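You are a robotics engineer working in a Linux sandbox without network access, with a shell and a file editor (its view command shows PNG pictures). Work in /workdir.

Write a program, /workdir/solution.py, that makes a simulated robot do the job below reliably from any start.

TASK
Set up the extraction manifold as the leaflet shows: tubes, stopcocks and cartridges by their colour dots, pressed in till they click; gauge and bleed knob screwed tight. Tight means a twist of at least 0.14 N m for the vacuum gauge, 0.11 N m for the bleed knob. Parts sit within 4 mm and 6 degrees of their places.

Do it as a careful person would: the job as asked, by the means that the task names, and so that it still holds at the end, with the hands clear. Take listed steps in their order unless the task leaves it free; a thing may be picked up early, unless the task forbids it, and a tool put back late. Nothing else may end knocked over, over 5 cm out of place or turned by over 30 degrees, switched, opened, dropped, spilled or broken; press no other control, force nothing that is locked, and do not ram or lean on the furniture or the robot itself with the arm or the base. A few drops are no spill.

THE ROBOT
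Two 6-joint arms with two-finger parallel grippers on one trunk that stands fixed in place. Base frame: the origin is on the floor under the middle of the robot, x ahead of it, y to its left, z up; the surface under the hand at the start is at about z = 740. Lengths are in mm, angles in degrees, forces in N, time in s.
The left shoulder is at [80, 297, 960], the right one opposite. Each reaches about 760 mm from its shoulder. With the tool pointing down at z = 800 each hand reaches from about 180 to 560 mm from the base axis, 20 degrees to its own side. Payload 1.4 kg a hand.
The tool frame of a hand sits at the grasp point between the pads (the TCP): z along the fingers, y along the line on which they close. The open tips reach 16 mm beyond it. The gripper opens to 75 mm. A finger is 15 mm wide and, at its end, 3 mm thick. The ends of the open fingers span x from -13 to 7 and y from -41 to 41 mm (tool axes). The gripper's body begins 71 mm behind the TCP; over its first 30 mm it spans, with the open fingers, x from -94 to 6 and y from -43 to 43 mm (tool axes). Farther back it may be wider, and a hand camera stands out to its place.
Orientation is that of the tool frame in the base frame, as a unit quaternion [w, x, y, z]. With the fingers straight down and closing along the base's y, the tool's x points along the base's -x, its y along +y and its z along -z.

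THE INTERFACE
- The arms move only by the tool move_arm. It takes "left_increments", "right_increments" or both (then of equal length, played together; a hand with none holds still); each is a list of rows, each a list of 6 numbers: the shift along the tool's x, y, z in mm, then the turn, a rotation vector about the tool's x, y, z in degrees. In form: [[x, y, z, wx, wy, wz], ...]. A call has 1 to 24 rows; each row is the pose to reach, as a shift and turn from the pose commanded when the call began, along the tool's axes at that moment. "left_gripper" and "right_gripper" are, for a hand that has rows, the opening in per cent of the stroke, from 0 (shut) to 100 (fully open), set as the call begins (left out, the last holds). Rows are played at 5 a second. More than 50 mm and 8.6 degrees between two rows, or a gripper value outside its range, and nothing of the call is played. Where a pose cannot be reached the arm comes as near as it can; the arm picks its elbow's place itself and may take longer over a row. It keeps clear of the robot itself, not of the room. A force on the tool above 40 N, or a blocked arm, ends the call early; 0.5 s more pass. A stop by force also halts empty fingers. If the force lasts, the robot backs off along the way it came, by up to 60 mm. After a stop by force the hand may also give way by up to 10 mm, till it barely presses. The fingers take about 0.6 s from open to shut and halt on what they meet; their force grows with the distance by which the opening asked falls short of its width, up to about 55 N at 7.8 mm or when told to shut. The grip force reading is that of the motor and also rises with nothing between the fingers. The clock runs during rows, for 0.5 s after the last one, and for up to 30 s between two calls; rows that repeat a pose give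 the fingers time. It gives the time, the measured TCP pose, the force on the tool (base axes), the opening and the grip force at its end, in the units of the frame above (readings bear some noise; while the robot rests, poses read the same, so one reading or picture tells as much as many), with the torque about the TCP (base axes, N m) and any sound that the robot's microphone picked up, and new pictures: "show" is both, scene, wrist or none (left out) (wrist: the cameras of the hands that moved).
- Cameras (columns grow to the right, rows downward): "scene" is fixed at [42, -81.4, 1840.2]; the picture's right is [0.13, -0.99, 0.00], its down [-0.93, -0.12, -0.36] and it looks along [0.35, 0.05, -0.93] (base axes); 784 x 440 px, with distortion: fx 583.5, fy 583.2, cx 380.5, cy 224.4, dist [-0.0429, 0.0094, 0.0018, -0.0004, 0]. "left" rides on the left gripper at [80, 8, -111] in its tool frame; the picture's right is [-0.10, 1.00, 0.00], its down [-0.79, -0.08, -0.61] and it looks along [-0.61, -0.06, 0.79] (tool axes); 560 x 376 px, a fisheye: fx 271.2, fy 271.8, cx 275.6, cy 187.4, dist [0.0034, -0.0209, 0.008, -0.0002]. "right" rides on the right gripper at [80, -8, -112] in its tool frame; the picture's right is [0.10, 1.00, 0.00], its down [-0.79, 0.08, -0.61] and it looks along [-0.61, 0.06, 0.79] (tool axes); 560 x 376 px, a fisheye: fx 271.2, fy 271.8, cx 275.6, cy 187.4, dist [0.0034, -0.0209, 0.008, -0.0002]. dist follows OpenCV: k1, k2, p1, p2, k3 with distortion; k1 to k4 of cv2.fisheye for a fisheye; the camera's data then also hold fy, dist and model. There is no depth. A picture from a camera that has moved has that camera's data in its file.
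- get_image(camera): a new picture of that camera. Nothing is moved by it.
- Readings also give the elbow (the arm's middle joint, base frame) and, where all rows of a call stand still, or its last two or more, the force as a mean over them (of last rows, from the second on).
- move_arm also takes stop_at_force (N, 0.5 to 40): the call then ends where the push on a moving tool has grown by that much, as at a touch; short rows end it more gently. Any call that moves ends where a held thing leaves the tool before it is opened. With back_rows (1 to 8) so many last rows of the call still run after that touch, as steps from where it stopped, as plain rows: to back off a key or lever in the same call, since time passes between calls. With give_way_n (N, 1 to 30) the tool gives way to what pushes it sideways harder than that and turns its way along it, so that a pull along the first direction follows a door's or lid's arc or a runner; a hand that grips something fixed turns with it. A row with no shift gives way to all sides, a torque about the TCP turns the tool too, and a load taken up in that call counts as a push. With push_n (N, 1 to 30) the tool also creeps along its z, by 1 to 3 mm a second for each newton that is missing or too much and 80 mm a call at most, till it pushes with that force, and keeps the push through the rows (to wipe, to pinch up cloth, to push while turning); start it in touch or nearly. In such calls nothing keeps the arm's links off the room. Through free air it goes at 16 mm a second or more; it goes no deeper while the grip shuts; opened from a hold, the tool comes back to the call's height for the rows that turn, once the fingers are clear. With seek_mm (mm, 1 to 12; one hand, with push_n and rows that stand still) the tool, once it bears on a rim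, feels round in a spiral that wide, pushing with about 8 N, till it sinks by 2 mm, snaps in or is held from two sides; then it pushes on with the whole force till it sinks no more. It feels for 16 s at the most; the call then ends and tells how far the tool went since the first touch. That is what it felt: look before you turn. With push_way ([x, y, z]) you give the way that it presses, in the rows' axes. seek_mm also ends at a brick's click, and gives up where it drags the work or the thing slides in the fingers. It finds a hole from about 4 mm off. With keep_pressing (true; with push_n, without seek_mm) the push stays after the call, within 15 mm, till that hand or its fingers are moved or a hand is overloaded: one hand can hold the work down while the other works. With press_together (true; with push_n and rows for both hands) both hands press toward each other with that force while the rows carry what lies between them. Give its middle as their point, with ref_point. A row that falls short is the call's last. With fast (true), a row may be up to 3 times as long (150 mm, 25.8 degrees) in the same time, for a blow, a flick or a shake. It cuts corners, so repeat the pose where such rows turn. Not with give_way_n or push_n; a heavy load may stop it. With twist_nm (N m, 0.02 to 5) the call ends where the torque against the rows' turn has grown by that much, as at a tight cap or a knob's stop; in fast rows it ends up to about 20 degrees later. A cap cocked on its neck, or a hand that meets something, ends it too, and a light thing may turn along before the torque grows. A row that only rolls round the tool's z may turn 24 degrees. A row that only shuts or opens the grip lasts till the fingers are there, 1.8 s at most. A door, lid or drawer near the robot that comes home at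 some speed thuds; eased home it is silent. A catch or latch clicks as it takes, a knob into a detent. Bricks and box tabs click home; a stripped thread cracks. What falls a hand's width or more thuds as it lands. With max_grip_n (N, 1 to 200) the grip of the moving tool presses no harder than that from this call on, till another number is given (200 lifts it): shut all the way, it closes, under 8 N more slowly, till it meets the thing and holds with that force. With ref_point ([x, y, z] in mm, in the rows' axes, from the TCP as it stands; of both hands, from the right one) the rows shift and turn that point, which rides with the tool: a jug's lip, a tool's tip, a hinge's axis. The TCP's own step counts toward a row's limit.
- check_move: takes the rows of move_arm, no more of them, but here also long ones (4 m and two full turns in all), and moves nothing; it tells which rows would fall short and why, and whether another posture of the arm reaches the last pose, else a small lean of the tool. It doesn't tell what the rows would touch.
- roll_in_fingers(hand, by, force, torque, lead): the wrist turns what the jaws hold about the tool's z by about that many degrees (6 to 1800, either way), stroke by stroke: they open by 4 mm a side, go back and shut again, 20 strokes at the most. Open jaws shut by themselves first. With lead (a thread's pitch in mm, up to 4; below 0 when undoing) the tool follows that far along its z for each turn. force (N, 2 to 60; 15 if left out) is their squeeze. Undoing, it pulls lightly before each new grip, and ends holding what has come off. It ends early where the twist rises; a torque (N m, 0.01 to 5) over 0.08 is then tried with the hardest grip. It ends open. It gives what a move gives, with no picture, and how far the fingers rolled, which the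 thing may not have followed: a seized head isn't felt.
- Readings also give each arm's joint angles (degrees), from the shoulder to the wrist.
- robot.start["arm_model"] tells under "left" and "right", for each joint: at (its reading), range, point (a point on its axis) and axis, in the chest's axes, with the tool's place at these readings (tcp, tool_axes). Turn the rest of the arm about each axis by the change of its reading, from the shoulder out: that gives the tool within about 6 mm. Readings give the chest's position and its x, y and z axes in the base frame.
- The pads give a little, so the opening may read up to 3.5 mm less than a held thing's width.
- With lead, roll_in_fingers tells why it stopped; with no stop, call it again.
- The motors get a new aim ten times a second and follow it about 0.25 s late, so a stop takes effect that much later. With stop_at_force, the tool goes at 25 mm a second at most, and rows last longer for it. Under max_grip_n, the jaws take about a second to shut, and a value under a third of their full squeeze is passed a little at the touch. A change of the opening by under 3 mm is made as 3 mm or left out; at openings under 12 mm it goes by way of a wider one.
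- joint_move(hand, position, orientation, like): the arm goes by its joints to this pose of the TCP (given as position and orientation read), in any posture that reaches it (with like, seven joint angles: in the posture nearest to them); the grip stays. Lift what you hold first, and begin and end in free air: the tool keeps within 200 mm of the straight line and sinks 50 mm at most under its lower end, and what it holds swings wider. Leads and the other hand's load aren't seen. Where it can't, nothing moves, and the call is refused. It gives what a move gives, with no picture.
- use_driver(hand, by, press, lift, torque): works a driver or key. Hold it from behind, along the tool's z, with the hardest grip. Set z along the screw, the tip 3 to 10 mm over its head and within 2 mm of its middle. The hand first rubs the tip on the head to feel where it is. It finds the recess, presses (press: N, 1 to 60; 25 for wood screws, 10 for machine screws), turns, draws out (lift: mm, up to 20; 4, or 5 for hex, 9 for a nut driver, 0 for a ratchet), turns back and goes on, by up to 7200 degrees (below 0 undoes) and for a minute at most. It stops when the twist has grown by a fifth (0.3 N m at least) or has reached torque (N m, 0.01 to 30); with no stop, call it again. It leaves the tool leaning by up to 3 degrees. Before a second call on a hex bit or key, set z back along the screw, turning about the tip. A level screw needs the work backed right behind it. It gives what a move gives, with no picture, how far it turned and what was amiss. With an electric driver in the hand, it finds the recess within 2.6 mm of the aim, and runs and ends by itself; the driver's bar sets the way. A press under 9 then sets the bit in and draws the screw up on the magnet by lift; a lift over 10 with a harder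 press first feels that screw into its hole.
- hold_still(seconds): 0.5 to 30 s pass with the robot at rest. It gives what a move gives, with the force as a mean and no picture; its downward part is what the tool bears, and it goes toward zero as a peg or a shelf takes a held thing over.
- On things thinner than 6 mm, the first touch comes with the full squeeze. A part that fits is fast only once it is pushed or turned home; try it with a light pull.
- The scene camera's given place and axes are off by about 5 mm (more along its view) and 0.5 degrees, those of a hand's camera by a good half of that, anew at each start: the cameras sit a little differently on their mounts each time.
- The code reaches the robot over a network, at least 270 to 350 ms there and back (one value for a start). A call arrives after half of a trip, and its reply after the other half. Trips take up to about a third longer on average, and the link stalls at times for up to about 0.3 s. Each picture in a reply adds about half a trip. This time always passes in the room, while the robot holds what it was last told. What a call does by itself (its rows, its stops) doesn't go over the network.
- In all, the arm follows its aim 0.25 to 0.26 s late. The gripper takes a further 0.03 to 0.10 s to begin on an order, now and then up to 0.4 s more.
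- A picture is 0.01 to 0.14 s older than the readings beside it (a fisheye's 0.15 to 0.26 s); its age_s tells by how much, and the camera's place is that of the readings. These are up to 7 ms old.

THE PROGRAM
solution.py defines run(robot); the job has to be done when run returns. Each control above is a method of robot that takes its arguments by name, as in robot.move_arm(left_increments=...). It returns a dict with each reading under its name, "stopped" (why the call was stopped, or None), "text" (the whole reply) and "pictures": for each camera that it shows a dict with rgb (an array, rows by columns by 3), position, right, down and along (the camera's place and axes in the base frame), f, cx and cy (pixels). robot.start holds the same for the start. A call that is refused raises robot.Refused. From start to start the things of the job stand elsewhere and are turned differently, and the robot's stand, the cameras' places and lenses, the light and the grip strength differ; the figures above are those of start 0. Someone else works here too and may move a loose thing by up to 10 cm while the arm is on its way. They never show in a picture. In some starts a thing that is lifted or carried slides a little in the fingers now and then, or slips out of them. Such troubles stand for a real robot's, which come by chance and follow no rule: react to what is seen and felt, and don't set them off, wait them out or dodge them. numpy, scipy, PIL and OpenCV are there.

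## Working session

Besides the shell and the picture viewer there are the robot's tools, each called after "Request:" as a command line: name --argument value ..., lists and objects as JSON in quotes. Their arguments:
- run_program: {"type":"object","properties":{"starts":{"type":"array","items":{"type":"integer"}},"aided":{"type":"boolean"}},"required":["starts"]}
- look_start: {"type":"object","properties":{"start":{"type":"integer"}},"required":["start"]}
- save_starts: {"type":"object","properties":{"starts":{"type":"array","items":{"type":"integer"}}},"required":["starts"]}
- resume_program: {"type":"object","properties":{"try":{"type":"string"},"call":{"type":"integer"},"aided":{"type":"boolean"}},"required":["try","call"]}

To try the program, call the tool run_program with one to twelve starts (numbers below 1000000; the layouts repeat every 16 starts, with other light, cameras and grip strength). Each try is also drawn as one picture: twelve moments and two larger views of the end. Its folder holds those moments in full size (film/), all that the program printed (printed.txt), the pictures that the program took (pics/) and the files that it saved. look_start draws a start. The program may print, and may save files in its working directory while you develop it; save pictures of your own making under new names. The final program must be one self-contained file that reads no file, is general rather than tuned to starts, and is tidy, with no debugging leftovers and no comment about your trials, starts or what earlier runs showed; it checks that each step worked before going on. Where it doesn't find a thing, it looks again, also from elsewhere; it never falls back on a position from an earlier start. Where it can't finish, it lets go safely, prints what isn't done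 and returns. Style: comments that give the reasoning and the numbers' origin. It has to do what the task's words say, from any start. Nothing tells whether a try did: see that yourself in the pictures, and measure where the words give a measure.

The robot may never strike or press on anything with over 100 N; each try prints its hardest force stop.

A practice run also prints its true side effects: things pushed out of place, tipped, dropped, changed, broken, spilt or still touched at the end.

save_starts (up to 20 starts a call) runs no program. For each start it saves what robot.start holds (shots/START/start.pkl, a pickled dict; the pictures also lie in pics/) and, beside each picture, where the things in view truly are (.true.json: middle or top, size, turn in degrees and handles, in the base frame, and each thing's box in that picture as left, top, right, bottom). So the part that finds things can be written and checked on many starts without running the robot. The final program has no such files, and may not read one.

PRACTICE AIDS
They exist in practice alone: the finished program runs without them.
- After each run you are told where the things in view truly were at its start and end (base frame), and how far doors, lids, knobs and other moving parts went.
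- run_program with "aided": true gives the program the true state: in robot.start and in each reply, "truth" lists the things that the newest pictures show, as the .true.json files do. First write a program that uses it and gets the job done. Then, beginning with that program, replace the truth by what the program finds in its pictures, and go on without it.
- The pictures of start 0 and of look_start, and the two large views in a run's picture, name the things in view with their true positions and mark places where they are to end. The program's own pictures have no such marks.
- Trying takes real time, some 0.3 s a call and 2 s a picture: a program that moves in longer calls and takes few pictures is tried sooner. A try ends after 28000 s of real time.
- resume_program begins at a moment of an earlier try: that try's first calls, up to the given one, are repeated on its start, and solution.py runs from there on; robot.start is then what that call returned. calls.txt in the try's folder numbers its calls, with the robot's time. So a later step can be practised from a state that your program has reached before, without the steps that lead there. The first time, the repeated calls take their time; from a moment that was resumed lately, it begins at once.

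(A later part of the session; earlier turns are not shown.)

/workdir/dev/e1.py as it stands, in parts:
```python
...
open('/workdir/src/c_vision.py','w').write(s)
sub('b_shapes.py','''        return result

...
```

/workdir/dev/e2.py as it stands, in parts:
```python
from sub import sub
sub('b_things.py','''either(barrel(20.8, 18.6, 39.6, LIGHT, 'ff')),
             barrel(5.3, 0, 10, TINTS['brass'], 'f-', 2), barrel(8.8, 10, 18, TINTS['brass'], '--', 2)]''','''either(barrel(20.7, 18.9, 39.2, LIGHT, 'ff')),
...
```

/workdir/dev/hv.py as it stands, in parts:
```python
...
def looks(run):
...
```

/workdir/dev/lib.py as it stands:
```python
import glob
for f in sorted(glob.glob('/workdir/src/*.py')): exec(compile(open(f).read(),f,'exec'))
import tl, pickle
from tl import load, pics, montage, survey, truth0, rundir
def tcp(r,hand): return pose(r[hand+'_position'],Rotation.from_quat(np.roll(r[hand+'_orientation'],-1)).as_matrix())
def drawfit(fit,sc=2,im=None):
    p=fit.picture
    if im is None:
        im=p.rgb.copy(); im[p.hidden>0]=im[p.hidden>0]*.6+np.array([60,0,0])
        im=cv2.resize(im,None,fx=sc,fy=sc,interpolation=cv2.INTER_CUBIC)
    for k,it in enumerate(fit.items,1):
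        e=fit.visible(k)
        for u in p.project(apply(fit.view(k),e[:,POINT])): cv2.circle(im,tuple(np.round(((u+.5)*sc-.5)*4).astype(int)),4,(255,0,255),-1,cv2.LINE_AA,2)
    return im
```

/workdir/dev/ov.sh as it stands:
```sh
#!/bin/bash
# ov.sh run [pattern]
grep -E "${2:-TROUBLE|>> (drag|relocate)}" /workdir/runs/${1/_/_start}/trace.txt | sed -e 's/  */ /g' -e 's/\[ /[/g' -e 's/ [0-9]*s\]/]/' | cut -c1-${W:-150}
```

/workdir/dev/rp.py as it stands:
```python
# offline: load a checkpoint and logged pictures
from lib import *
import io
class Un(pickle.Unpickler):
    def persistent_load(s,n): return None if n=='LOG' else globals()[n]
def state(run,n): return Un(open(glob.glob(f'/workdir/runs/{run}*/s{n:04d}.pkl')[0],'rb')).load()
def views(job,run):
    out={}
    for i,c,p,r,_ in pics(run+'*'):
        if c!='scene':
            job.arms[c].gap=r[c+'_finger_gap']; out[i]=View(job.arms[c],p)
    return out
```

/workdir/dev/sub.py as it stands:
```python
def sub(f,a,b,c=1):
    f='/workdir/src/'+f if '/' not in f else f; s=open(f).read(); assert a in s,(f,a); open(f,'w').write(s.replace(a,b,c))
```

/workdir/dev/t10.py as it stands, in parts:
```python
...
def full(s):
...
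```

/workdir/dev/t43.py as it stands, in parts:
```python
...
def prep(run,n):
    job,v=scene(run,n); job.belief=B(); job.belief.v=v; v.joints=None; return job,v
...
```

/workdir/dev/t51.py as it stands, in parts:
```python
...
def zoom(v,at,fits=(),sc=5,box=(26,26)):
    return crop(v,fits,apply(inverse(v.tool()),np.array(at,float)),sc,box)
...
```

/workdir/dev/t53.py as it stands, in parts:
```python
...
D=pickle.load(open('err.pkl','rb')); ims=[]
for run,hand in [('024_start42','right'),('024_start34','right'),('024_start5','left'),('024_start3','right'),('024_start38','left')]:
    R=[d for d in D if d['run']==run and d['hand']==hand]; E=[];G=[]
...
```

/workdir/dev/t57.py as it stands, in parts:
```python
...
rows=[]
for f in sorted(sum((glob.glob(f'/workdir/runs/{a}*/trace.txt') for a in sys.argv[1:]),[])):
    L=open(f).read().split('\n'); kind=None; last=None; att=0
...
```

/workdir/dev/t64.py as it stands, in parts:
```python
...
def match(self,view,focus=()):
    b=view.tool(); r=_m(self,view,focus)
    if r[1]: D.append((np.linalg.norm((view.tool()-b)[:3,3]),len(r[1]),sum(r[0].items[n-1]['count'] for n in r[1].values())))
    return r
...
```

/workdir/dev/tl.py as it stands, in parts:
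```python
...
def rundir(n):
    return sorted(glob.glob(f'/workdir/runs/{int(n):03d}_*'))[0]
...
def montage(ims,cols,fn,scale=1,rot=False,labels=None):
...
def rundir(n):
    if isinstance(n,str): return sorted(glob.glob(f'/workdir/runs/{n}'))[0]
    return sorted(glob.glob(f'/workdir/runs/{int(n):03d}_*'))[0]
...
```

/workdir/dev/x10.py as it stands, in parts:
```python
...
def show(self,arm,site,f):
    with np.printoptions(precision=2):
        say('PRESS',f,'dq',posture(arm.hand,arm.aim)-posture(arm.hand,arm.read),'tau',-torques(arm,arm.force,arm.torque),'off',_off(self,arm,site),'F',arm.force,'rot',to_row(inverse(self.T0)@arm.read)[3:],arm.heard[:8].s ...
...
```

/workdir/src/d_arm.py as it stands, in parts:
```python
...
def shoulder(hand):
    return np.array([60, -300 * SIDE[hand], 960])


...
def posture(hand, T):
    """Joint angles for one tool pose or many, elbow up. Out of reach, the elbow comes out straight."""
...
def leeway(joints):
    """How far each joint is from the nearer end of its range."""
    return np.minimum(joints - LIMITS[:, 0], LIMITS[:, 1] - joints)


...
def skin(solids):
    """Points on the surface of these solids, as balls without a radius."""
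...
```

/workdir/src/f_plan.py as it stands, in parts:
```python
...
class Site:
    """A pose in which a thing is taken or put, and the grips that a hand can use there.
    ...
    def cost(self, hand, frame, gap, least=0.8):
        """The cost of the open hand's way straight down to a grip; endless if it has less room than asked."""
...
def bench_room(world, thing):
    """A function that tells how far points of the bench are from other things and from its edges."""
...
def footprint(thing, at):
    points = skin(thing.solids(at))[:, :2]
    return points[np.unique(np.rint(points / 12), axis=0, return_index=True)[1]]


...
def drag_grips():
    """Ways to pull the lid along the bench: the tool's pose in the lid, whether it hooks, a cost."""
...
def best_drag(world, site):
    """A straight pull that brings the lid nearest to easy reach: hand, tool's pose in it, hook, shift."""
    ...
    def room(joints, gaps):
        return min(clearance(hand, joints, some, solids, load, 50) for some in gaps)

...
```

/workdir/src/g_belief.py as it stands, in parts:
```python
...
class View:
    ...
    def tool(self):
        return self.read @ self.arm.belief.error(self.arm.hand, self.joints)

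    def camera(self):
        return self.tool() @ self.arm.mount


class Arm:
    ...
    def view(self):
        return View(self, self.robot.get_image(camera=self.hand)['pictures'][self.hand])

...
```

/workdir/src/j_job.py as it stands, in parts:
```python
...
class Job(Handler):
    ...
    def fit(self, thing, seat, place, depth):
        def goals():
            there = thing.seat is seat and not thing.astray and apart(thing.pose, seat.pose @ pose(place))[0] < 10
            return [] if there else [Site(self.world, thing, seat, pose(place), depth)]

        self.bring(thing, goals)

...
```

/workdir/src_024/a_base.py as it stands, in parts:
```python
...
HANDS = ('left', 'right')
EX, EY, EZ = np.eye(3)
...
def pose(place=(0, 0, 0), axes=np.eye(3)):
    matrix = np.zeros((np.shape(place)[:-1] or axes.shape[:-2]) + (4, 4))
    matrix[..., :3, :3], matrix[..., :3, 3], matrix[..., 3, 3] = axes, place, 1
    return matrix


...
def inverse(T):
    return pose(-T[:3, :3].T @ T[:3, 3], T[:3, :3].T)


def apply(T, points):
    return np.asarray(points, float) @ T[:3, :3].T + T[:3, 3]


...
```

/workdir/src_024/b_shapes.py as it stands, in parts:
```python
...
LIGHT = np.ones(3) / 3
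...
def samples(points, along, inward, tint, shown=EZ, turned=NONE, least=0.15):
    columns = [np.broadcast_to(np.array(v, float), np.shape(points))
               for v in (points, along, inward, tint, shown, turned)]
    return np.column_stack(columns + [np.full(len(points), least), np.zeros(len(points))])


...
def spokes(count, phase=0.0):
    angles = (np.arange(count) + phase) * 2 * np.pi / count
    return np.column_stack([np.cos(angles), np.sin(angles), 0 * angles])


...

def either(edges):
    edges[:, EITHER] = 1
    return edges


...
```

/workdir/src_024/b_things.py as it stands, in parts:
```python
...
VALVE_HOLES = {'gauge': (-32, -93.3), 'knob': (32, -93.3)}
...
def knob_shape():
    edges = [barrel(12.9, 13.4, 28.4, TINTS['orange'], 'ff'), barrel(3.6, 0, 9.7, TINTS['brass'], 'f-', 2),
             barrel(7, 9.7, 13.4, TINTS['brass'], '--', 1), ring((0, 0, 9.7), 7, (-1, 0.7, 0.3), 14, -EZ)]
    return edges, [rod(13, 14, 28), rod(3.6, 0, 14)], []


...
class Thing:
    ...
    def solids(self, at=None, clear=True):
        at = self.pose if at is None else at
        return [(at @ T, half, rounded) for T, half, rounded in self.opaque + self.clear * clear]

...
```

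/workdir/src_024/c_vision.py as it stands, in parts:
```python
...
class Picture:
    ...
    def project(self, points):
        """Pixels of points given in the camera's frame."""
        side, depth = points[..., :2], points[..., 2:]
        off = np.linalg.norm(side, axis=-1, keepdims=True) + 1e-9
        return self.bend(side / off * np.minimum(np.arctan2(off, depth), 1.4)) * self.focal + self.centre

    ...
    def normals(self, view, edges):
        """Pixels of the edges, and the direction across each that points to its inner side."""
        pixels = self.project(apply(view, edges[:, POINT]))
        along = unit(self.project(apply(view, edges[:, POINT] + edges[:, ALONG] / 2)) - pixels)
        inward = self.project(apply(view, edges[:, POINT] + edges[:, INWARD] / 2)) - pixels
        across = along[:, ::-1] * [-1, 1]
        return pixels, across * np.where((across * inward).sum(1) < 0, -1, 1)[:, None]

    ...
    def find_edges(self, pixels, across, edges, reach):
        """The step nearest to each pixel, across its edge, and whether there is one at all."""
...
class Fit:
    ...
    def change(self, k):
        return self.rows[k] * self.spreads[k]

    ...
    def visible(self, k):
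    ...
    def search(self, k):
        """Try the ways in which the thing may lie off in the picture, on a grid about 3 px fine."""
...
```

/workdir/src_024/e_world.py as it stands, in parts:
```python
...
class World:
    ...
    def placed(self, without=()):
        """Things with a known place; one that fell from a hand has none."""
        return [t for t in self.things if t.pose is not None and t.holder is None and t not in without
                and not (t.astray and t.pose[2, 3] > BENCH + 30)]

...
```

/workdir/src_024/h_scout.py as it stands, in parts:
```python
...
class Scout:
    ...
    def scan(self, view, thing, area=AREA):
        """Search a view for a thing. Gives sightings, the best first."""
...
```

```bash
cd /workdir/dev; cat t51.py mo.py | head -50; W=170 ./ov.sh 024_46 'TROUBLE|>> (relocate|inspect|seize knob|put knob)|scan knob|found knob' | head -60
```

```text
from t43 import *
def zoom(v,at,fits=(),sc=5,box=(26,26)):
    return crop(v,fits,apply(inverse(v.tool()),np.array(at,float)),sc,box)
if __name__=='__main__':
  ims=[]
  for n in (54,56,119,125):
    job,v=prep('024_start46',n); ims.append(zoom(v,(625,-153,755),sc=5 if n!=119 else 2,box=(26,26) if n!=119 else (65,65)))
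  montage(ims,4,'a')
import sys,glob,cv2,numpy as np
# mo.py run cols scale n1 n2 ... : montage of overlay pictures (r prefix = raw)
d='/workdir/runs/'+sys.argv[1].replace('_','_start'); cols=int(sys.argv[2]); crop=sys.argv[3]; ims=[]
for a in sys.argv[4:]:
    if a[0]=='r':
        im=cv2.imread(sorted(glob.glob(f'{d}/pics/{int(a[1:]):03d}_*.png'))[0]); im=cv2.resize(im[::-1,::-1] if im.shape[1]==560 else im,(1120,752),interpolation=cv2.INTER_CUBIC)
    else: im=cv2.imread(f'{d}/f{int(a):04d}.jpg')
    im=im[260:752,280:840].copy() if crop=='c' else cv2.resize(im,None,fx=float(crop),fy=float(crop),interpolation=cv2.INTER_AREA)
    cv2.putText(im,a,(4,18),0,.6,(0,255,255),2); ims.append(im)
while len(ims)%cols: ims.append(0*ims[0])
cv2.imwrite('/workdir/v/a.png',np.vstack([np.hstack(ims[i:i+cols]) for i in range(0,len(ims),cols)]))
[48] >> inspect gauge [273.1 11.4] missed 0
[50] scan knob 6 9/64@638,-130^0.5 7/48@636,-148^-0.0 5/46@641,-134^0.0
[50] scan knob 10 34/100@640,-154^0.0 27/86@637,-157^0.5 26/81@624,-153^1.0
[50] >> inspect knob [640.5 -153.8] missed 0
[54] scan knob 54 33/100@635,-140^0.0 29/86@624,-153^1.0 25/83@636,-143^0.0
[56] scan knob 56 30/91@634,-140^0.0 27/82@625,-151^1.0 21/83@631,-140^0.5
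[56] found knob in 54 33 1.0 [644.4 -129.5 753. ] [-0.7 -0.7 0. ] -134.8
[56] >> inspect purple cartridge [300.7 302.9] missed 0
[114] >> seize knob@bench[644.5 -129.8 753. ] right lean-55 tilt-10 h18
[119] >> relocate knob
[119] >> inspect knob [634.7 -140.7] missed 0
[125] scan knob 125 32/94@634,-163^0.0 22/86@637,-160^0.5 25/79@624,-152^1.0
[125] found knob in 125 33 0.94 [643.9 -174.9 753. ] [-0.6 0.8 0. ] 131.1
[125] TROUBLE the knob was not seen where it had been
[125] TROUBLE no hand can bring the knob to its place
[125] TROUBLE no hand can bring the knob to its place
[125] TROUBLE no hand can bring the knob to its place
[322] >> relocate lid
[322] >> inspect lid [448.5 -445. ] missed 0
```

```bash
cd /workdir/dev; export OMP_NUM_THREADS=1; python t51.py
```

```text
(no output)
```

View /workdir/v/a.png

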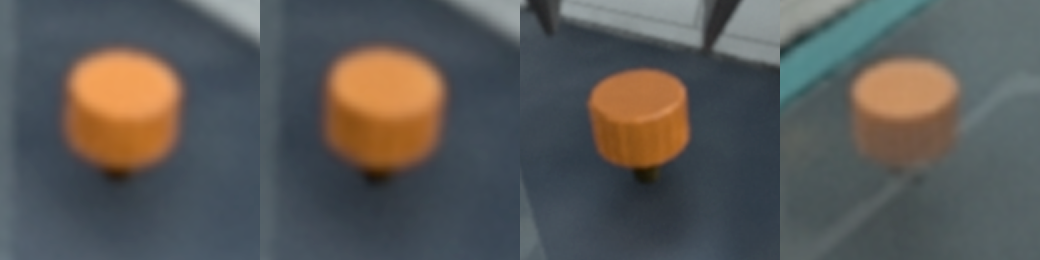

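```bash
cd /workdir/dev; export OMP_NUM_THREADS=1; cat > t65.py <<'EOF'
# rescan all inspect views of a kind in given runs; crops with best sighting
from t51 import *
import re
kind=sys.argv[1]; ims=[];L=[]
for run in sys.argv[2:]:
    run=run.replace('_','_start'); c=None
    for l in open(rundir(run)+'/trace.txt'):
        m=re.search(r'>> inspect (.*?) \[(.*?)\]',l)
        if m: c=list(map(float,m[2].split())) if m[1]==kind else None
        if 'found' in l or '>> seize' in l: c=None
        m=re.match(r'\[(\d+) \d+s\] look',l)
        if m and c and int(m[1]) in looks(run) and (run,int(m[1])) not in L:
            n=int(m[1]); job,v=prep(run,n); t=getattr(job.world,kind); t.astray=n>70; t.pose=pose((*c,900))
            if np.linalg.norm(apply(inverse(v.tool()),(*c,760))[:2])>70: continue
            ss=job.scan(v,t,[(m-140,m+140) for m in c]); L.append((run,n))
            print(len(L),run[9:],n,' '.join(f'{s.rank:.0f}/{s.share*100:.0f}@{s.middle[0]:.0f},{s.middle[1]:.0f}^{s.pose[2,2]:.1f}' for s in ss[:3]),flush=True)
            at=ss[0].middle if ss else (*c,755); d=np.linalg.norm(v.camera()[:3,3]-at); b=int((7000 if kind=='knob' else 10000)/d)
            ims.append(cv2.resize(zoom(v,at,[ss[0].fit] if ss else (),4,(b,b)),(150,150),interpolation=cv2.INTER_AREA))
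montage(ims,8,'a',labels=list(range(1,len(L)+1)))
EOF
python - <<'EOF'
from sub import sub
sub('b_shapes.py','''def either(edges):''','''def near_rim(radius, z, face):
    """Where a cylinder's end meets its flank. Two opposite poses share their outline, but not this."""
    out = spokes(26)
    return either(samples(radius * out + z * EZ, np.cross(EZ, out), -out, LIGHT, face, -out, 0.25))


def either(edges):''')
sub('b_things.py',"(-1, 0.7, 0.3), 14, -EZ)]","(-1, 0.7, 0.3), 14, -EZ),\n             near_rim(12.7, 28.4, EZ), near_rim(12.7, 13.4, -EZ)]")
EOF
python t65.py knob 024_{46,12,34,42,3,33} 023_{12,2,8}
```

```text
1 46 54 30/88@624,-153^1.0 15/74@633,-142^0.0 6/56@634,-142^-1.0
2 46 56 31/88@624,-153^1.0 9/66@635,-139^0.0 8/62@632,-140^0.0
3 46 125 27/84@624,-152^1.0 21/81@634,-162^0.0 10/62@637,-164^-1.0
4 12 54 48/85@281,-392^-1.0 20/70@282,-394^0.0 6/51@281,-391^0.5
5 34 57 37/100@204,-373^1.0 11/68@205,-380^0.5 11/68@204,-380^0.5
6 34 62 7/66@204,-373^1.0 4/54@209,-368^0.5 3/50@205,-367^0.5
7 34 137 49/95@214,-311^-0.0 12/72@212,-322^0.0 11/58@214,-310^0.5
8 42 52 36/92@345,-95^1.0 6/58@351,-104^0.0 3/56@351,-107^0.5
9 3 62 48/100@329,-168^1.0 4/57@332,-175^0.5 4/51@333,-177^-1.0
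10 33 53 47/100@350,-396^1.0 3/51@361,-399^0.0 1/44@360,-399^-1.0
```

View /workdir/v/a.png

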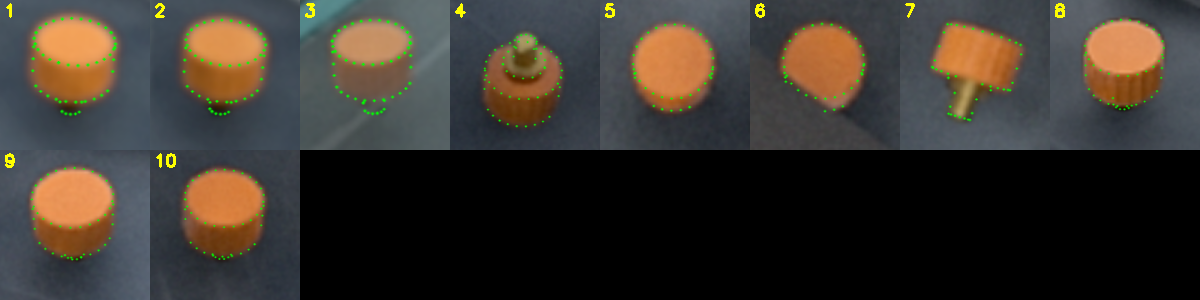

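```bash
cd /workdir/dev; export OMP_NUM_THREADS=1; python t65.py gauge 024_{5,3,46,12,34,42,33,36,38,39,41,43}
```

```text
1 5 52 44/92@547,-62^1.0 2/47@560,-60^-0.0
2 5 67 6/48@594,-3^0.0 5/48@590,19^-0.0 4/46@584,-3^-1.0
3 5 70 2/44@586,1^-1.0 1/39@597,28^0.0 1/42@597,-10^0.0
4 5 75 4/53@594,-8^-0.0 2/44@606,-19^-0.0 0/40@588,22^1.0
5 5 125 3/41@586,-13^0.0 2/39@602,-29^-0.0
6 5 132 4/59@472,91^-1.0 1/44@594,-12^-0.0 1/41@590,34^0.0
7 5 138 4/44@587,-32^0.0 2/39@583,-38^0.0 2/48@576,-20^-0.0
8 5 142 5/55@503,218^-0.0 3/59@495,238^-0.1 2/39@406,288^-1.0
9 5 145 8/54@613,85^0.0 7/52@613,80^-0.0 5/57@491,199^-0.0
10 5 150 6/59@415,298^-1.0 3/43@561,198^0.0 2/41@417,293^0.0
11 5 153 2/40@480,-444^-0.0 1/42@454,-544^1.0
12 5 155 2/41@494,-427^1.0 2/44@482,-418^-0.0 1/47@473,-447^-1.0
13 5 158 3/45@474,-456^-1.0
14 5 160 4/54@613,-291^-0.0
15 5 162 1/43@622,-184^-0.0
16 5 165 2/50@613,-279^-0.0 2/48@622,-192^-0.0 1/50@612,-297^-0.0
17 5 169 2/40@485,204^-1.0 2/51@492,156^-0.0
18 5 174 6/52@447,369^0.0 5/52@401,284^-1.0 3/44@423,324^-0.0
19 5 180 3/46@521,193^0.0 2/38@517,203^0.0 1/40@408,314^-1.0
20 3 51 21/74@635,-84^1.0 2/46@656,-128^-0.0
21 3 56 12/65@636,-87^1.0 3/52@683,-68^-0.0 0/39@719,-97^0.0
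22 3 77 20/73@635,-86^1.0
23 3 82 9/61@635,-87^1.0 6/57@683,-69^-0.0 5/54@702,54^0.0
24 3 101 9/60@590,-130^0.0 2/48@735,-217^0.0 2/45@727,-217^0.0
25 3 106 3/48@561,-299^1.0 2/47@552,-281^-0.0 0/42@595,-294^0.0
26 3 112 20/73@589,-129^0.0 2/46@590,-149^1.0 1/44@603,-134^0.0
27 46 50 30/83@274,11^1.0 2/48@292,-16^0.0
28 12 52 37/88@265,-457^1.0 4/53@279,-486^0.0 1/41@275,-486^0.0
29 34 52 16/70@533,-276^1.0 14/68@549,-242^-0.0 3/49@543,-245^0.0
30 34 54 16/69@532,-276^1.0 7/52@398,-169^-0.0 3/42@395,-166^1.0
31 42 50 35/86@363,77^1.0 4/53@389,60^0.0 2/47@387,56^0.0
32 33 51 33/85@370,-474^1.0 3/48@400,-484^0.0 0/39@399,-490^0.0
33 36 52 32/81@302,-286^1.0
34 38 53 12/59@232,-373^-0.0 9/55@233,-371^0.0 4/45@241,-370^-1.0
35 38 57 11/60@232,-373^-0.0
36 38 101 7/51@279,26^0.0 4/46@279,26^0.0 1/48@417,56^1.0
37 38 106 26/78@280,26^0.0 1/45@279,6^-0.0 1/45@399,108^-1.0
38 39 50 35/86@335,-353^1.0 9/61@370,-358^0.0 3/48@365,-356^-0.0
39 41 52 16/70@629,-201^1.0 5/54@668,-218^-0.0 3/49@663,-221^-0.0
40 41 54 5/55@629,-202^1.0 2/38@616,-326^-1.0 1/46@735,-148^0.0
41 43 50 21/76@344,-102^1.0 4/52@362,-128^-0.0 1/44@358,-129^0.0
42 43 55 37/88@343,-102^1.0 3/49@369,-83^0.0
```

View /workdir/v/a.png

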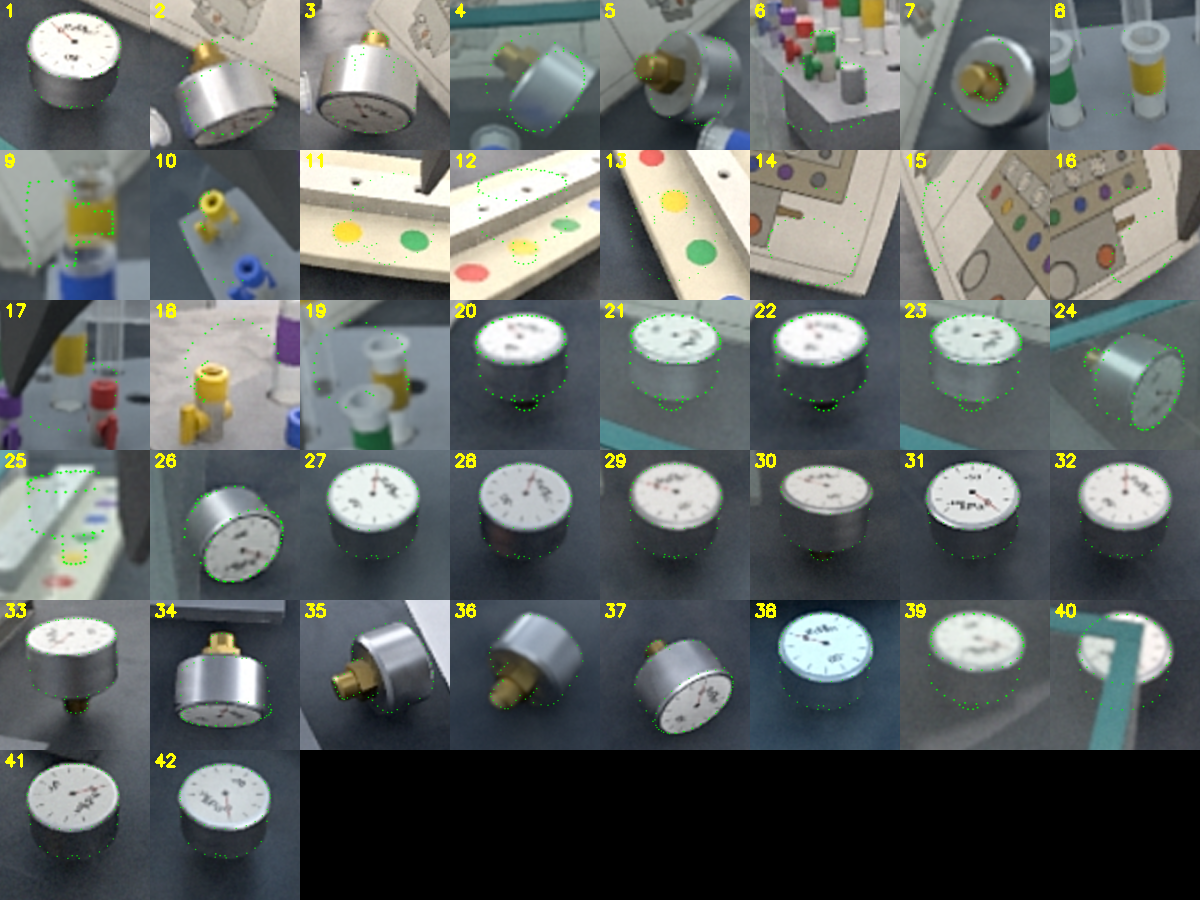

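```bash
cd /workdir/dev; export OMP_NUM_THREADS=1; cat > t66.py <<'EOF'
from t51 import *
CASES=[('024_start38',53,(232,-373)),('024_start38',57,(232,-373)),('024_start38',101,(279,26)),('024_start38',106,(279,26)),('024_start5',67,(594,-10)),('024_start5',70,(594,-10)),('024_start5',125,(594,-10)),('024_start5',138,(594,-10))]
def marks(v,fit,at,size=300,k=9000):
    p=fit.picture; n=len(fit.items); e=fit.visible(n); px,ac=p.normals(fit.view(n),e); f,there=p.find_edges(px,ac,e,2); ok=there&(np.abs(((f-px)*ac).sum(1))<1)
    c=p.project(apply(inverse(v.camera()),at)); b=k/np.linalg.norm(v.camera()[:3,3]-at); s=size/2/b; M=np.array([[-s,0,size/2+s*c[0]],[0,-s,size/2+s*c[1]]])
    im=cv2.warpAffine(p.rgb,M,(size,size),flags=cv2.INTER_CUBIC)
    for u,o in zip(px,ok): cv2.circle(im,tuple(np.round((M@np.r_[u,1])*4).astype(int)),7,(0,255,0) if o else (255,0,0),-1,cv2.LINE_AA,2)
    return im
if __name__=='__main__':
  ims=[]
  for run,n,c in CASES:
    job,v=prep(run,n); t=job.world.gauge; t.astray=True; t.pose=pose((*c,900))
    if len(sys.argv)>1: L=job.world.leaflet.pose; job.world.leaflet.pose=None
    ss=job.scan(v,t,[(m-50,m+50) for m in c]); print(n,show(ss),ss[0].fit.change(1),apply(inverse(L),ss[0].middle) if len(sys.argv)>1 else ''); ims.append(marks(v,ss[0].fit,ss[0].middle))
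  montage(ims,4,'a')
EOF
python t66.py x
```

```text
53 32/56@232,-373,762^-0.00h-165 17/40@241,-369,760^-1.00h70 10/50@219,-374,759^1.00h-105 [ 1.   1.4  0.7  0.  -0.   5.7] [ 264.6 -433.7   21.4]
57 22/47@232,-373,762^-0.00h-160 18/41@231,-372,761^-0.00h-170 5/42@226,-364,758^1.00h34 [  1.1  -0.1   0.7   0.1  -0.1 -15.8] [ 264.4 -433.9   21.4]
101 25/51@280,27,763^-0.00h-85 22/47@280,25,761^0.00h-92 21/46@279,26,761^0.00h-96 [  1.9   1.6   1.6   0.1   0.  -22.2] [-134.3 -388.9   22.8]
106 41/76@280,26,761^0.01h-91 5/45@280,6,760^-0.00h88 5/43@274,7,758^1.00h-79 [-0.9  0.9 -0.2 -0.4 -0.  -0.7] [-133.5 -389.3   21. ]
67 23/53@597,26,762^-0.00h102 23/48@591,20,760^-0.00h148 21/46@584,-3,761^-1.00h-30 [-1.3  3.1  1.  -0.  -0.  -6. ] [-133.3  -22.1   21.8]
70 32/60@594,29,761^0.00h-158 17/53@584,-2,761^-1.00h-25 10/47@593,-13,760^0.00h179 [ 1.   0.4 -0.  -0.   0.  -5. ] [-135.2  -25.2   20.8]
125 21/43@587,-15,759^0.00h176 17/40@584,-15,761^0.00h156 [-2.2 -0.5 -1.8  0.   0.  -4.2] [-91.2 -27.4  19. ]
138 21/46@584,-43,761^-0.00h-105 5/44@576,-22,761^-0.00h-55 [-1.2  0.1 -0.3  0.1 -0.   2.7] [-63.7 -28.2  20.3]
```

View /workdir/v/a.png

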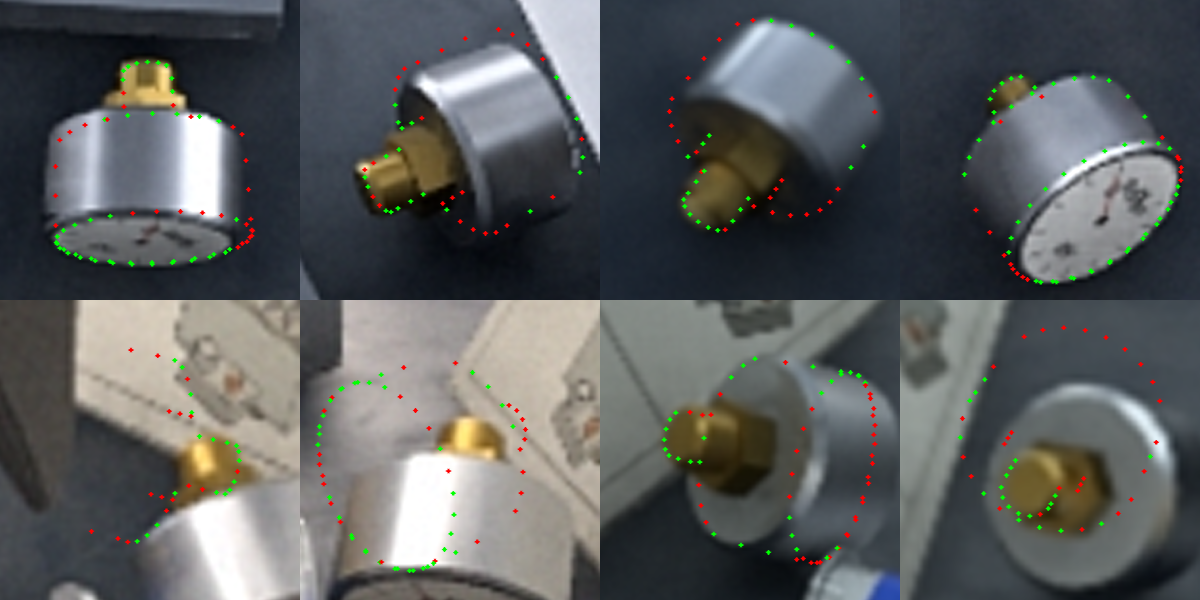

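```bash
cd /workdir/dev; export OMP_NUM_THREADS=1; W=170 ./ov.sh 024_12 'TROUBLE|>> (drag|seize lid|put lid)|found lid|CHECKPOINT fit_into_tank lid'; for r in 3 36 38 41 43 46; do W=170 ./ov.sh 024_$r '>> (drag|seize lid)|found lid'; echo; done; cat pl.py | head -40
```

```text
[46] found lid in 42 159 0.81 [595. -198.8 739.9] [0. -0. 1.] 97.9
[156] TROUBLE the knob is not quite where it seemed
[389] CHECKPOINT fit_into_tank lid
[389] >> drag lid@bench[598.2 -200.1 739.5]
[405] found lid in 405 154 0.86 [618.5 -333.8 739.9] [0. 0. 1.] 98.2
[405] >> drag lid@bench[618.4 -333.3 739.8]
[405] TROUBLE the lid is out of reach
[405] CHECKPOINT fit_into_tank lid
[405] >> drag lid@bench[618.4 -333.3 739.8]
[405] TROUBLE the lid is out of reach
[405] CHECKPOINT fit_into_tank lid
[405] >> drag lid@bench[618.4 -333.3 739.8]
[405] TROUBLE the lid is out of reach
[46] found lid in 12 145 0.99 [585.1 -392.9 739.9] [0. -0. 1.] -95.6
[393] >> drag lid@bench[590.9 -382.8 739.1]
[405] found lid in 405 187 0.93 [466. -372.9 739.8] [0. -0. 1.] -94.8
[405] >> seize lid@bench[466.9 -373.3 739.7] right lean-20 tilt0 h41

[46] found lid in 4 152 0.93 [584.9 -334.7 740. ] [0. -0. 1.] 61.2
[414] >> seize lid@bench[583.9 -316.4 738.8] right lean-10 tilt0 h40
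[434] >> seize lid@bench[416.9 -361.1 740. ] right lean40 tilt0 h42

[46] found lid in 12 189 0.99 [631.1 -540. 739.9] [0. -0. 1.] -144.6
[430] >> drag lid@bench[639.5 -531.9 739.2]
[446] found lid in 446 190 0.95 [393.7 -558.5 739.9] [0. -0. 1.] -143.9
[446] >> seize lid@bench[393.9 -558.5 739.9] right lean0 tilt0 h39

[46] found lid in 14 153 0.96 [640.6 -382.1 740. ] [0. -0. 1.] -93.1
[347] >> drag lid@bench[646.2 -386.8 738.9]
[361] found lid in 361 188 0.93 [465.8 -377.5 739.8] [0. -0. 1.] -93.8
[361] >> seize lid@bench[466.5 -377.9 739.7] right lean-15 tilt0 h41

[46] found lid in 18 149 0.94 [705.2 -310.4 739.9] [-0. 0. 1.] 101.0
[418] >> drag lid@bench[707.2 -314.8 739.1]
[432] found lid in 432 182 0.9 [511.1 -300.1 739.8] [-0. -0. 1.] 99.7
[432] >> seize lid@bench[511.8 -300.8 739.7] right lean0 tilt0 h39
[452] >> seize lid@bench[355.1 -14.2 740. ] left lean55 tilt0 h42

[46] found lid in 14 158 0.85 [679. -456.5 739.9] [0. 0. 1.] 44.8
[309] >> drag lid@bench[685.1 -439.4 739.3]
[324] found lid in 324 174 0.91 [444.2 -440.8 739.9] [0. -0. 1.] 46.2
[324] >> seize lid@bench[444.2 -440.9 739.9] right lean-15 tilt0 h41

import cv2,numpy as np
def panel(x,y,title,c=None,w=300,h=200,xl=None,yl=None):
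    im=np.full((h,w,3),255,np.uint8); xl=xl or (x.min(),x.max()); yl=yl or (y.min(),y.max())
    X=lambda v:int(10+(v-xl[0])/(xl[1]-xl[0]+1e-9)*(w-20)); Y=lambda v:int(h-10-(v-yl[0])/(yl[1]-yl[0]+1e-9)*(h-30))
    cv2.line(im,(X(0),20),(X(0),h),(200,200,200)); cv2.line(im,(0,Y(0)),(w,Y(0)),(200,200,200))
    for k,(a,b) in enumerate(zip(x,y)): cv2.circle(im,(X(a),Y(b)),2,(0,0,0) if c is None else c[k],-1)
    cv2.putText(im,f'{title} x{xl[0]:.1f}..{xl[1]:.1f} y{yl[0]:.1f}..{yl[1]:.1f}',(3,13),0,.4,(200,0,0)); cv2.rectangle(im,(0,0),(w-1,h-1),(0,0,0)); return im
def sheet(ims,cols,fn='a'):
    while len(ims)%cols: ims.append(0*ims[0])
    cv2.imwrite(f'/workdir/v/{fn}.png',np.vstack([np.hstack(ims[i:i+cols]) for i in range(0,len(ims),cols)]))
```

```bash
cd /workdir/dev; export OMP_NUM_THREADS=1; cat > top.py <<'EOF'
from rp import *
def top(w,sc=.45,extra=()):
    im=np.full((int(900*sc),int(1500*sc),3),40,np.uint8); P=lambda p:np.round(np.column_stack([750-p[:,1],950-p[:,0]])*sc).astype(np.int32)
    for h in HANDS:
        for r in (420,560): cv2.circle(im,tuple(P(shoulder(h)[None])[0]),int(r*sc),(80,80,80))
    for t in w.placed():
        for s in t.solids(): cv2.polylines(im,[cv2.convexHull(P(skin([s])))],True,(255,160,0) if t.kind in VALVE_HOLES else (120,220,255) if t.kind=='lid' else (200,200,200))
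    for pts,c in extra:
        for p in P(np.array(pts)): cv2.circle(im,tuple(p),2,c,-1)
    if w.borders: cv2.rectangle(im,*map(tuple,P(np.array(w.borders))),(0,90,0))
    return im
EOF
python - <<'EOF'
from top import *
a,b=state('024_start12',389),state('024_start12',405)
montage([top(a.world,.4),top(b.world,.4)],2,'a')
for j in (a,b):
    w=j.world; site=Site(w,w.lid,None,w.lid.pose); room,foot=bench_room(w,w.lid),footprint(w.lid,w.lid.pose); print(room(foot).min(),best_drag(w,site))
    print([(h[0],hook,f[:3,3].round(),round(c,1),np.isfinite(site.cost(h,f,60 if hook else 32,.5))) for h,(f,hook,c) in itertools.product(HANDS,drag_grips()) if leeway(posture(h,site.at@f)).min()>3][:8])
EOF
```

```text
17.783309699379966 ('right', array([[-1.  ,  0.  ,  0.  , -0.  ],
       [-0.  ,  0.98, -0.21,  1.87],
       [-0.  , -0.21, -0.98, 50.66],
       [ 0.  ,  0.  ,  0.  ,  1.  ]]), False, array([  18.19, -128.72,   -0.06]))
[('l', False, array([102.,   1.,  51.]), 12.5, np.False_), ('r', False, array([ 3.,  2., 52.]), 7.3, np.True_), ('r', False, array([ 2.,  2., 52.]), 6.7, np.True_), ('r', False, array([-0.,  2., 51.]), 6.0, np.True_), ('r', False, array([-2.,  2., 52.]), 6.7, np.True_), ('r', False, array([-3.,  2., 52.]), 7.3, np.True_), ('r', False, array([-4.,  2., 52.]), 8.0, np.True_), ('r', False, array([-6.,  1., 52.]), 8.7, np.True_)]
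18.13126314523824 None
[('r', False, array([ 3.,  2., 52.]), 7.3, np.True_), ('r', False, array([ 2.,  2., 52.]), 6.7, np.True_), ('r', False, array([-0.,  2., 51.]), 6.0, np.True_), ('r', False, array([-2.,  2., 52.]), 6.7, np.True_), ('r', False, array([-3.,  2., 52.]), 7.3, np.True_), ('r', False, array([-42.,   2.,  52.]), 8.8, np.True_), ('r', False, array([-43.,   2.,  52.]), 8.2, np.True_), ('r', False, array([-45.,   2.,  51.]), 7.5, np.True_)]
```

View /workdir/v/a.png

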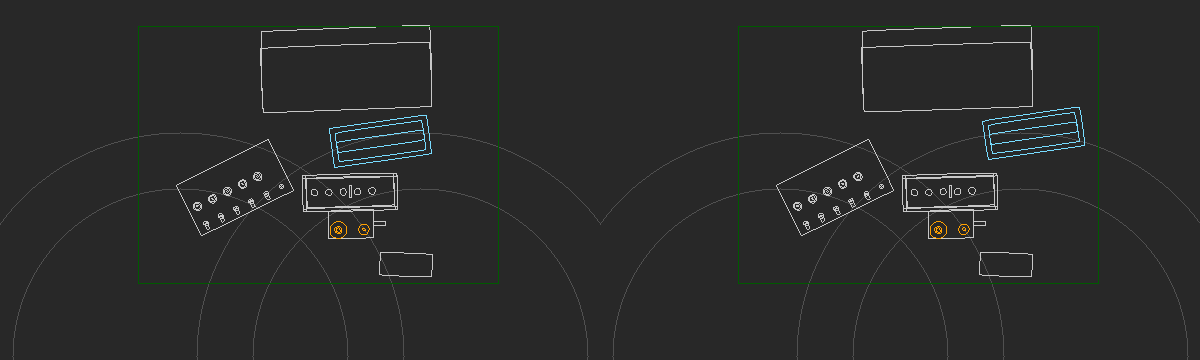

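```bash
cd /workdir/dev; for r in ../runs/02[234]_*; do echo "== $(basename $r) $(grep -E 'TROUBLE|found' $r/trace.txt | awk '/TROUBLE/{p=1} p' | grep -vE 'no hand|out of reach|no longer|click' | sed -E -e 's/ [0-9]+s\]/]/; s/TROUBLE the //; s/ was not seen where it had been/ MOVED?/; s/ in [0-9]+ [0-9]+ [0-9.]+//; s/\.[0-9]*( |\])/\1/g; s/ +/ /g; s/\[ /[/g; s/found /@/; s/ \[-?[01] -?[01] (-?[01]) ?\].*/^\1/' | head -9 | tr '\n' ';')"; done
```

```text
== 022_start0 [197] rack MOVED?;[352] @lid [466 -357 739]^1;
== 022_start13 [65] gauge is not quite where it seemed;[350] @tray [422 341 739]^1;[350] tray MOVED?;
== 023_start11 [50] rack is not to be seen;
== 023_start12 [128] knob MOVED?;[132] @knob [310 -484 768 ]^-1;[132] knob MOVED?;[167] @knob [297 37 753 ]^0;[167] knob MOVED?;[177] @knob [276 2 753 ]^0;[177] knob MOVED?;[190] @knob [296 39 753 ]^0;[190] knob MOVED?;
== 023_start15 [141] gauge MOVED?;[256] left arm falls short;
== 023_start2 [66] gauge MOVED?;[140] @knob [204 -392 743]^0;[140] knob MOVED?;[148] @knob [205 -373 740 ]^1;[148] knob MOVED?;[155] @knob [205 -393 743]^0;[155] knob MOVED?;[164] @knob [206 -373 740 ]^1;[164] knob MOVED?;
== 023_start3 [69] gauge MOVED?;[460] @lid [469 -373 739]^1;[470] lid slipped out;[526] lid is not to be seen;[583] lid is not to be seen;[645] lid is not to be seen;[702] lid is not to be seen;[760] lid is not to be seen;[818] lid is not to be seen;
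== 023_start5 [70] gauge MOVED?;[82] gauge slipped out;[188] gauge is not to be seen;[372] gauge is not to be seen;
== 023_start6 
== 023_start8 [150] knob MOVED?;[158] @knob [302 19 753 ]^0;[158] knob MOVED?;[167] @knob [323 -16 753 ]^0;[167] knob MOVED?;[175] @knob [303 19 753 ]^0;[175] knob MOVED?;[253] rack slipped out;[257] @rack [537 -363 740]^1;
== 024_start12 [156] knob is not quite where it seemed;[405] @lid [618 -333 739]^1;
== 024_start3 [82] gauge MOVED?;[92] gauge slipped out;[97] @tray [520 173 740 ]^1;[112] @gauge [580 -111 761 ]^0;[208] rack slipped out;[212] @rack [384 -394 749]^1;[405] @lid [466 -372 739]^1;[504] left arm falls short;[505] left arm falls short;
== 024_start33 
== 024_start34 [137] knob MOVED?;[139] right arm falls short;[619] fingers missed the purple cartridge;[625] @purple cartridge [461 275 771]^0;[628] purple cartridge is not quite where it seemed;
== 024_start36 
== 024_start38 [106] gauge MOVED?;[392] @purple cartridge [438 369 747]^0;[392] purple cartridge MOVED?;[446] @lid [393 -558 739]^1;[717] left arm falls short;[793] fingers missed the yellow cartridge;[799] fingers missed the yellow cartridge;
== 024_start39 
== 024_start41 
== 024_start42 
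== 024_start43 [67] @purple cartridge [647 408 747]^0;[432] @lid [511 -300 739]^1;
== 024_start46 [125] knob MOVED?;[324] @lid [444 -440 739]^1;
== 024_start5 [180] @gauge [411 308 796]^-1;[180] gauge MOVED?;
```

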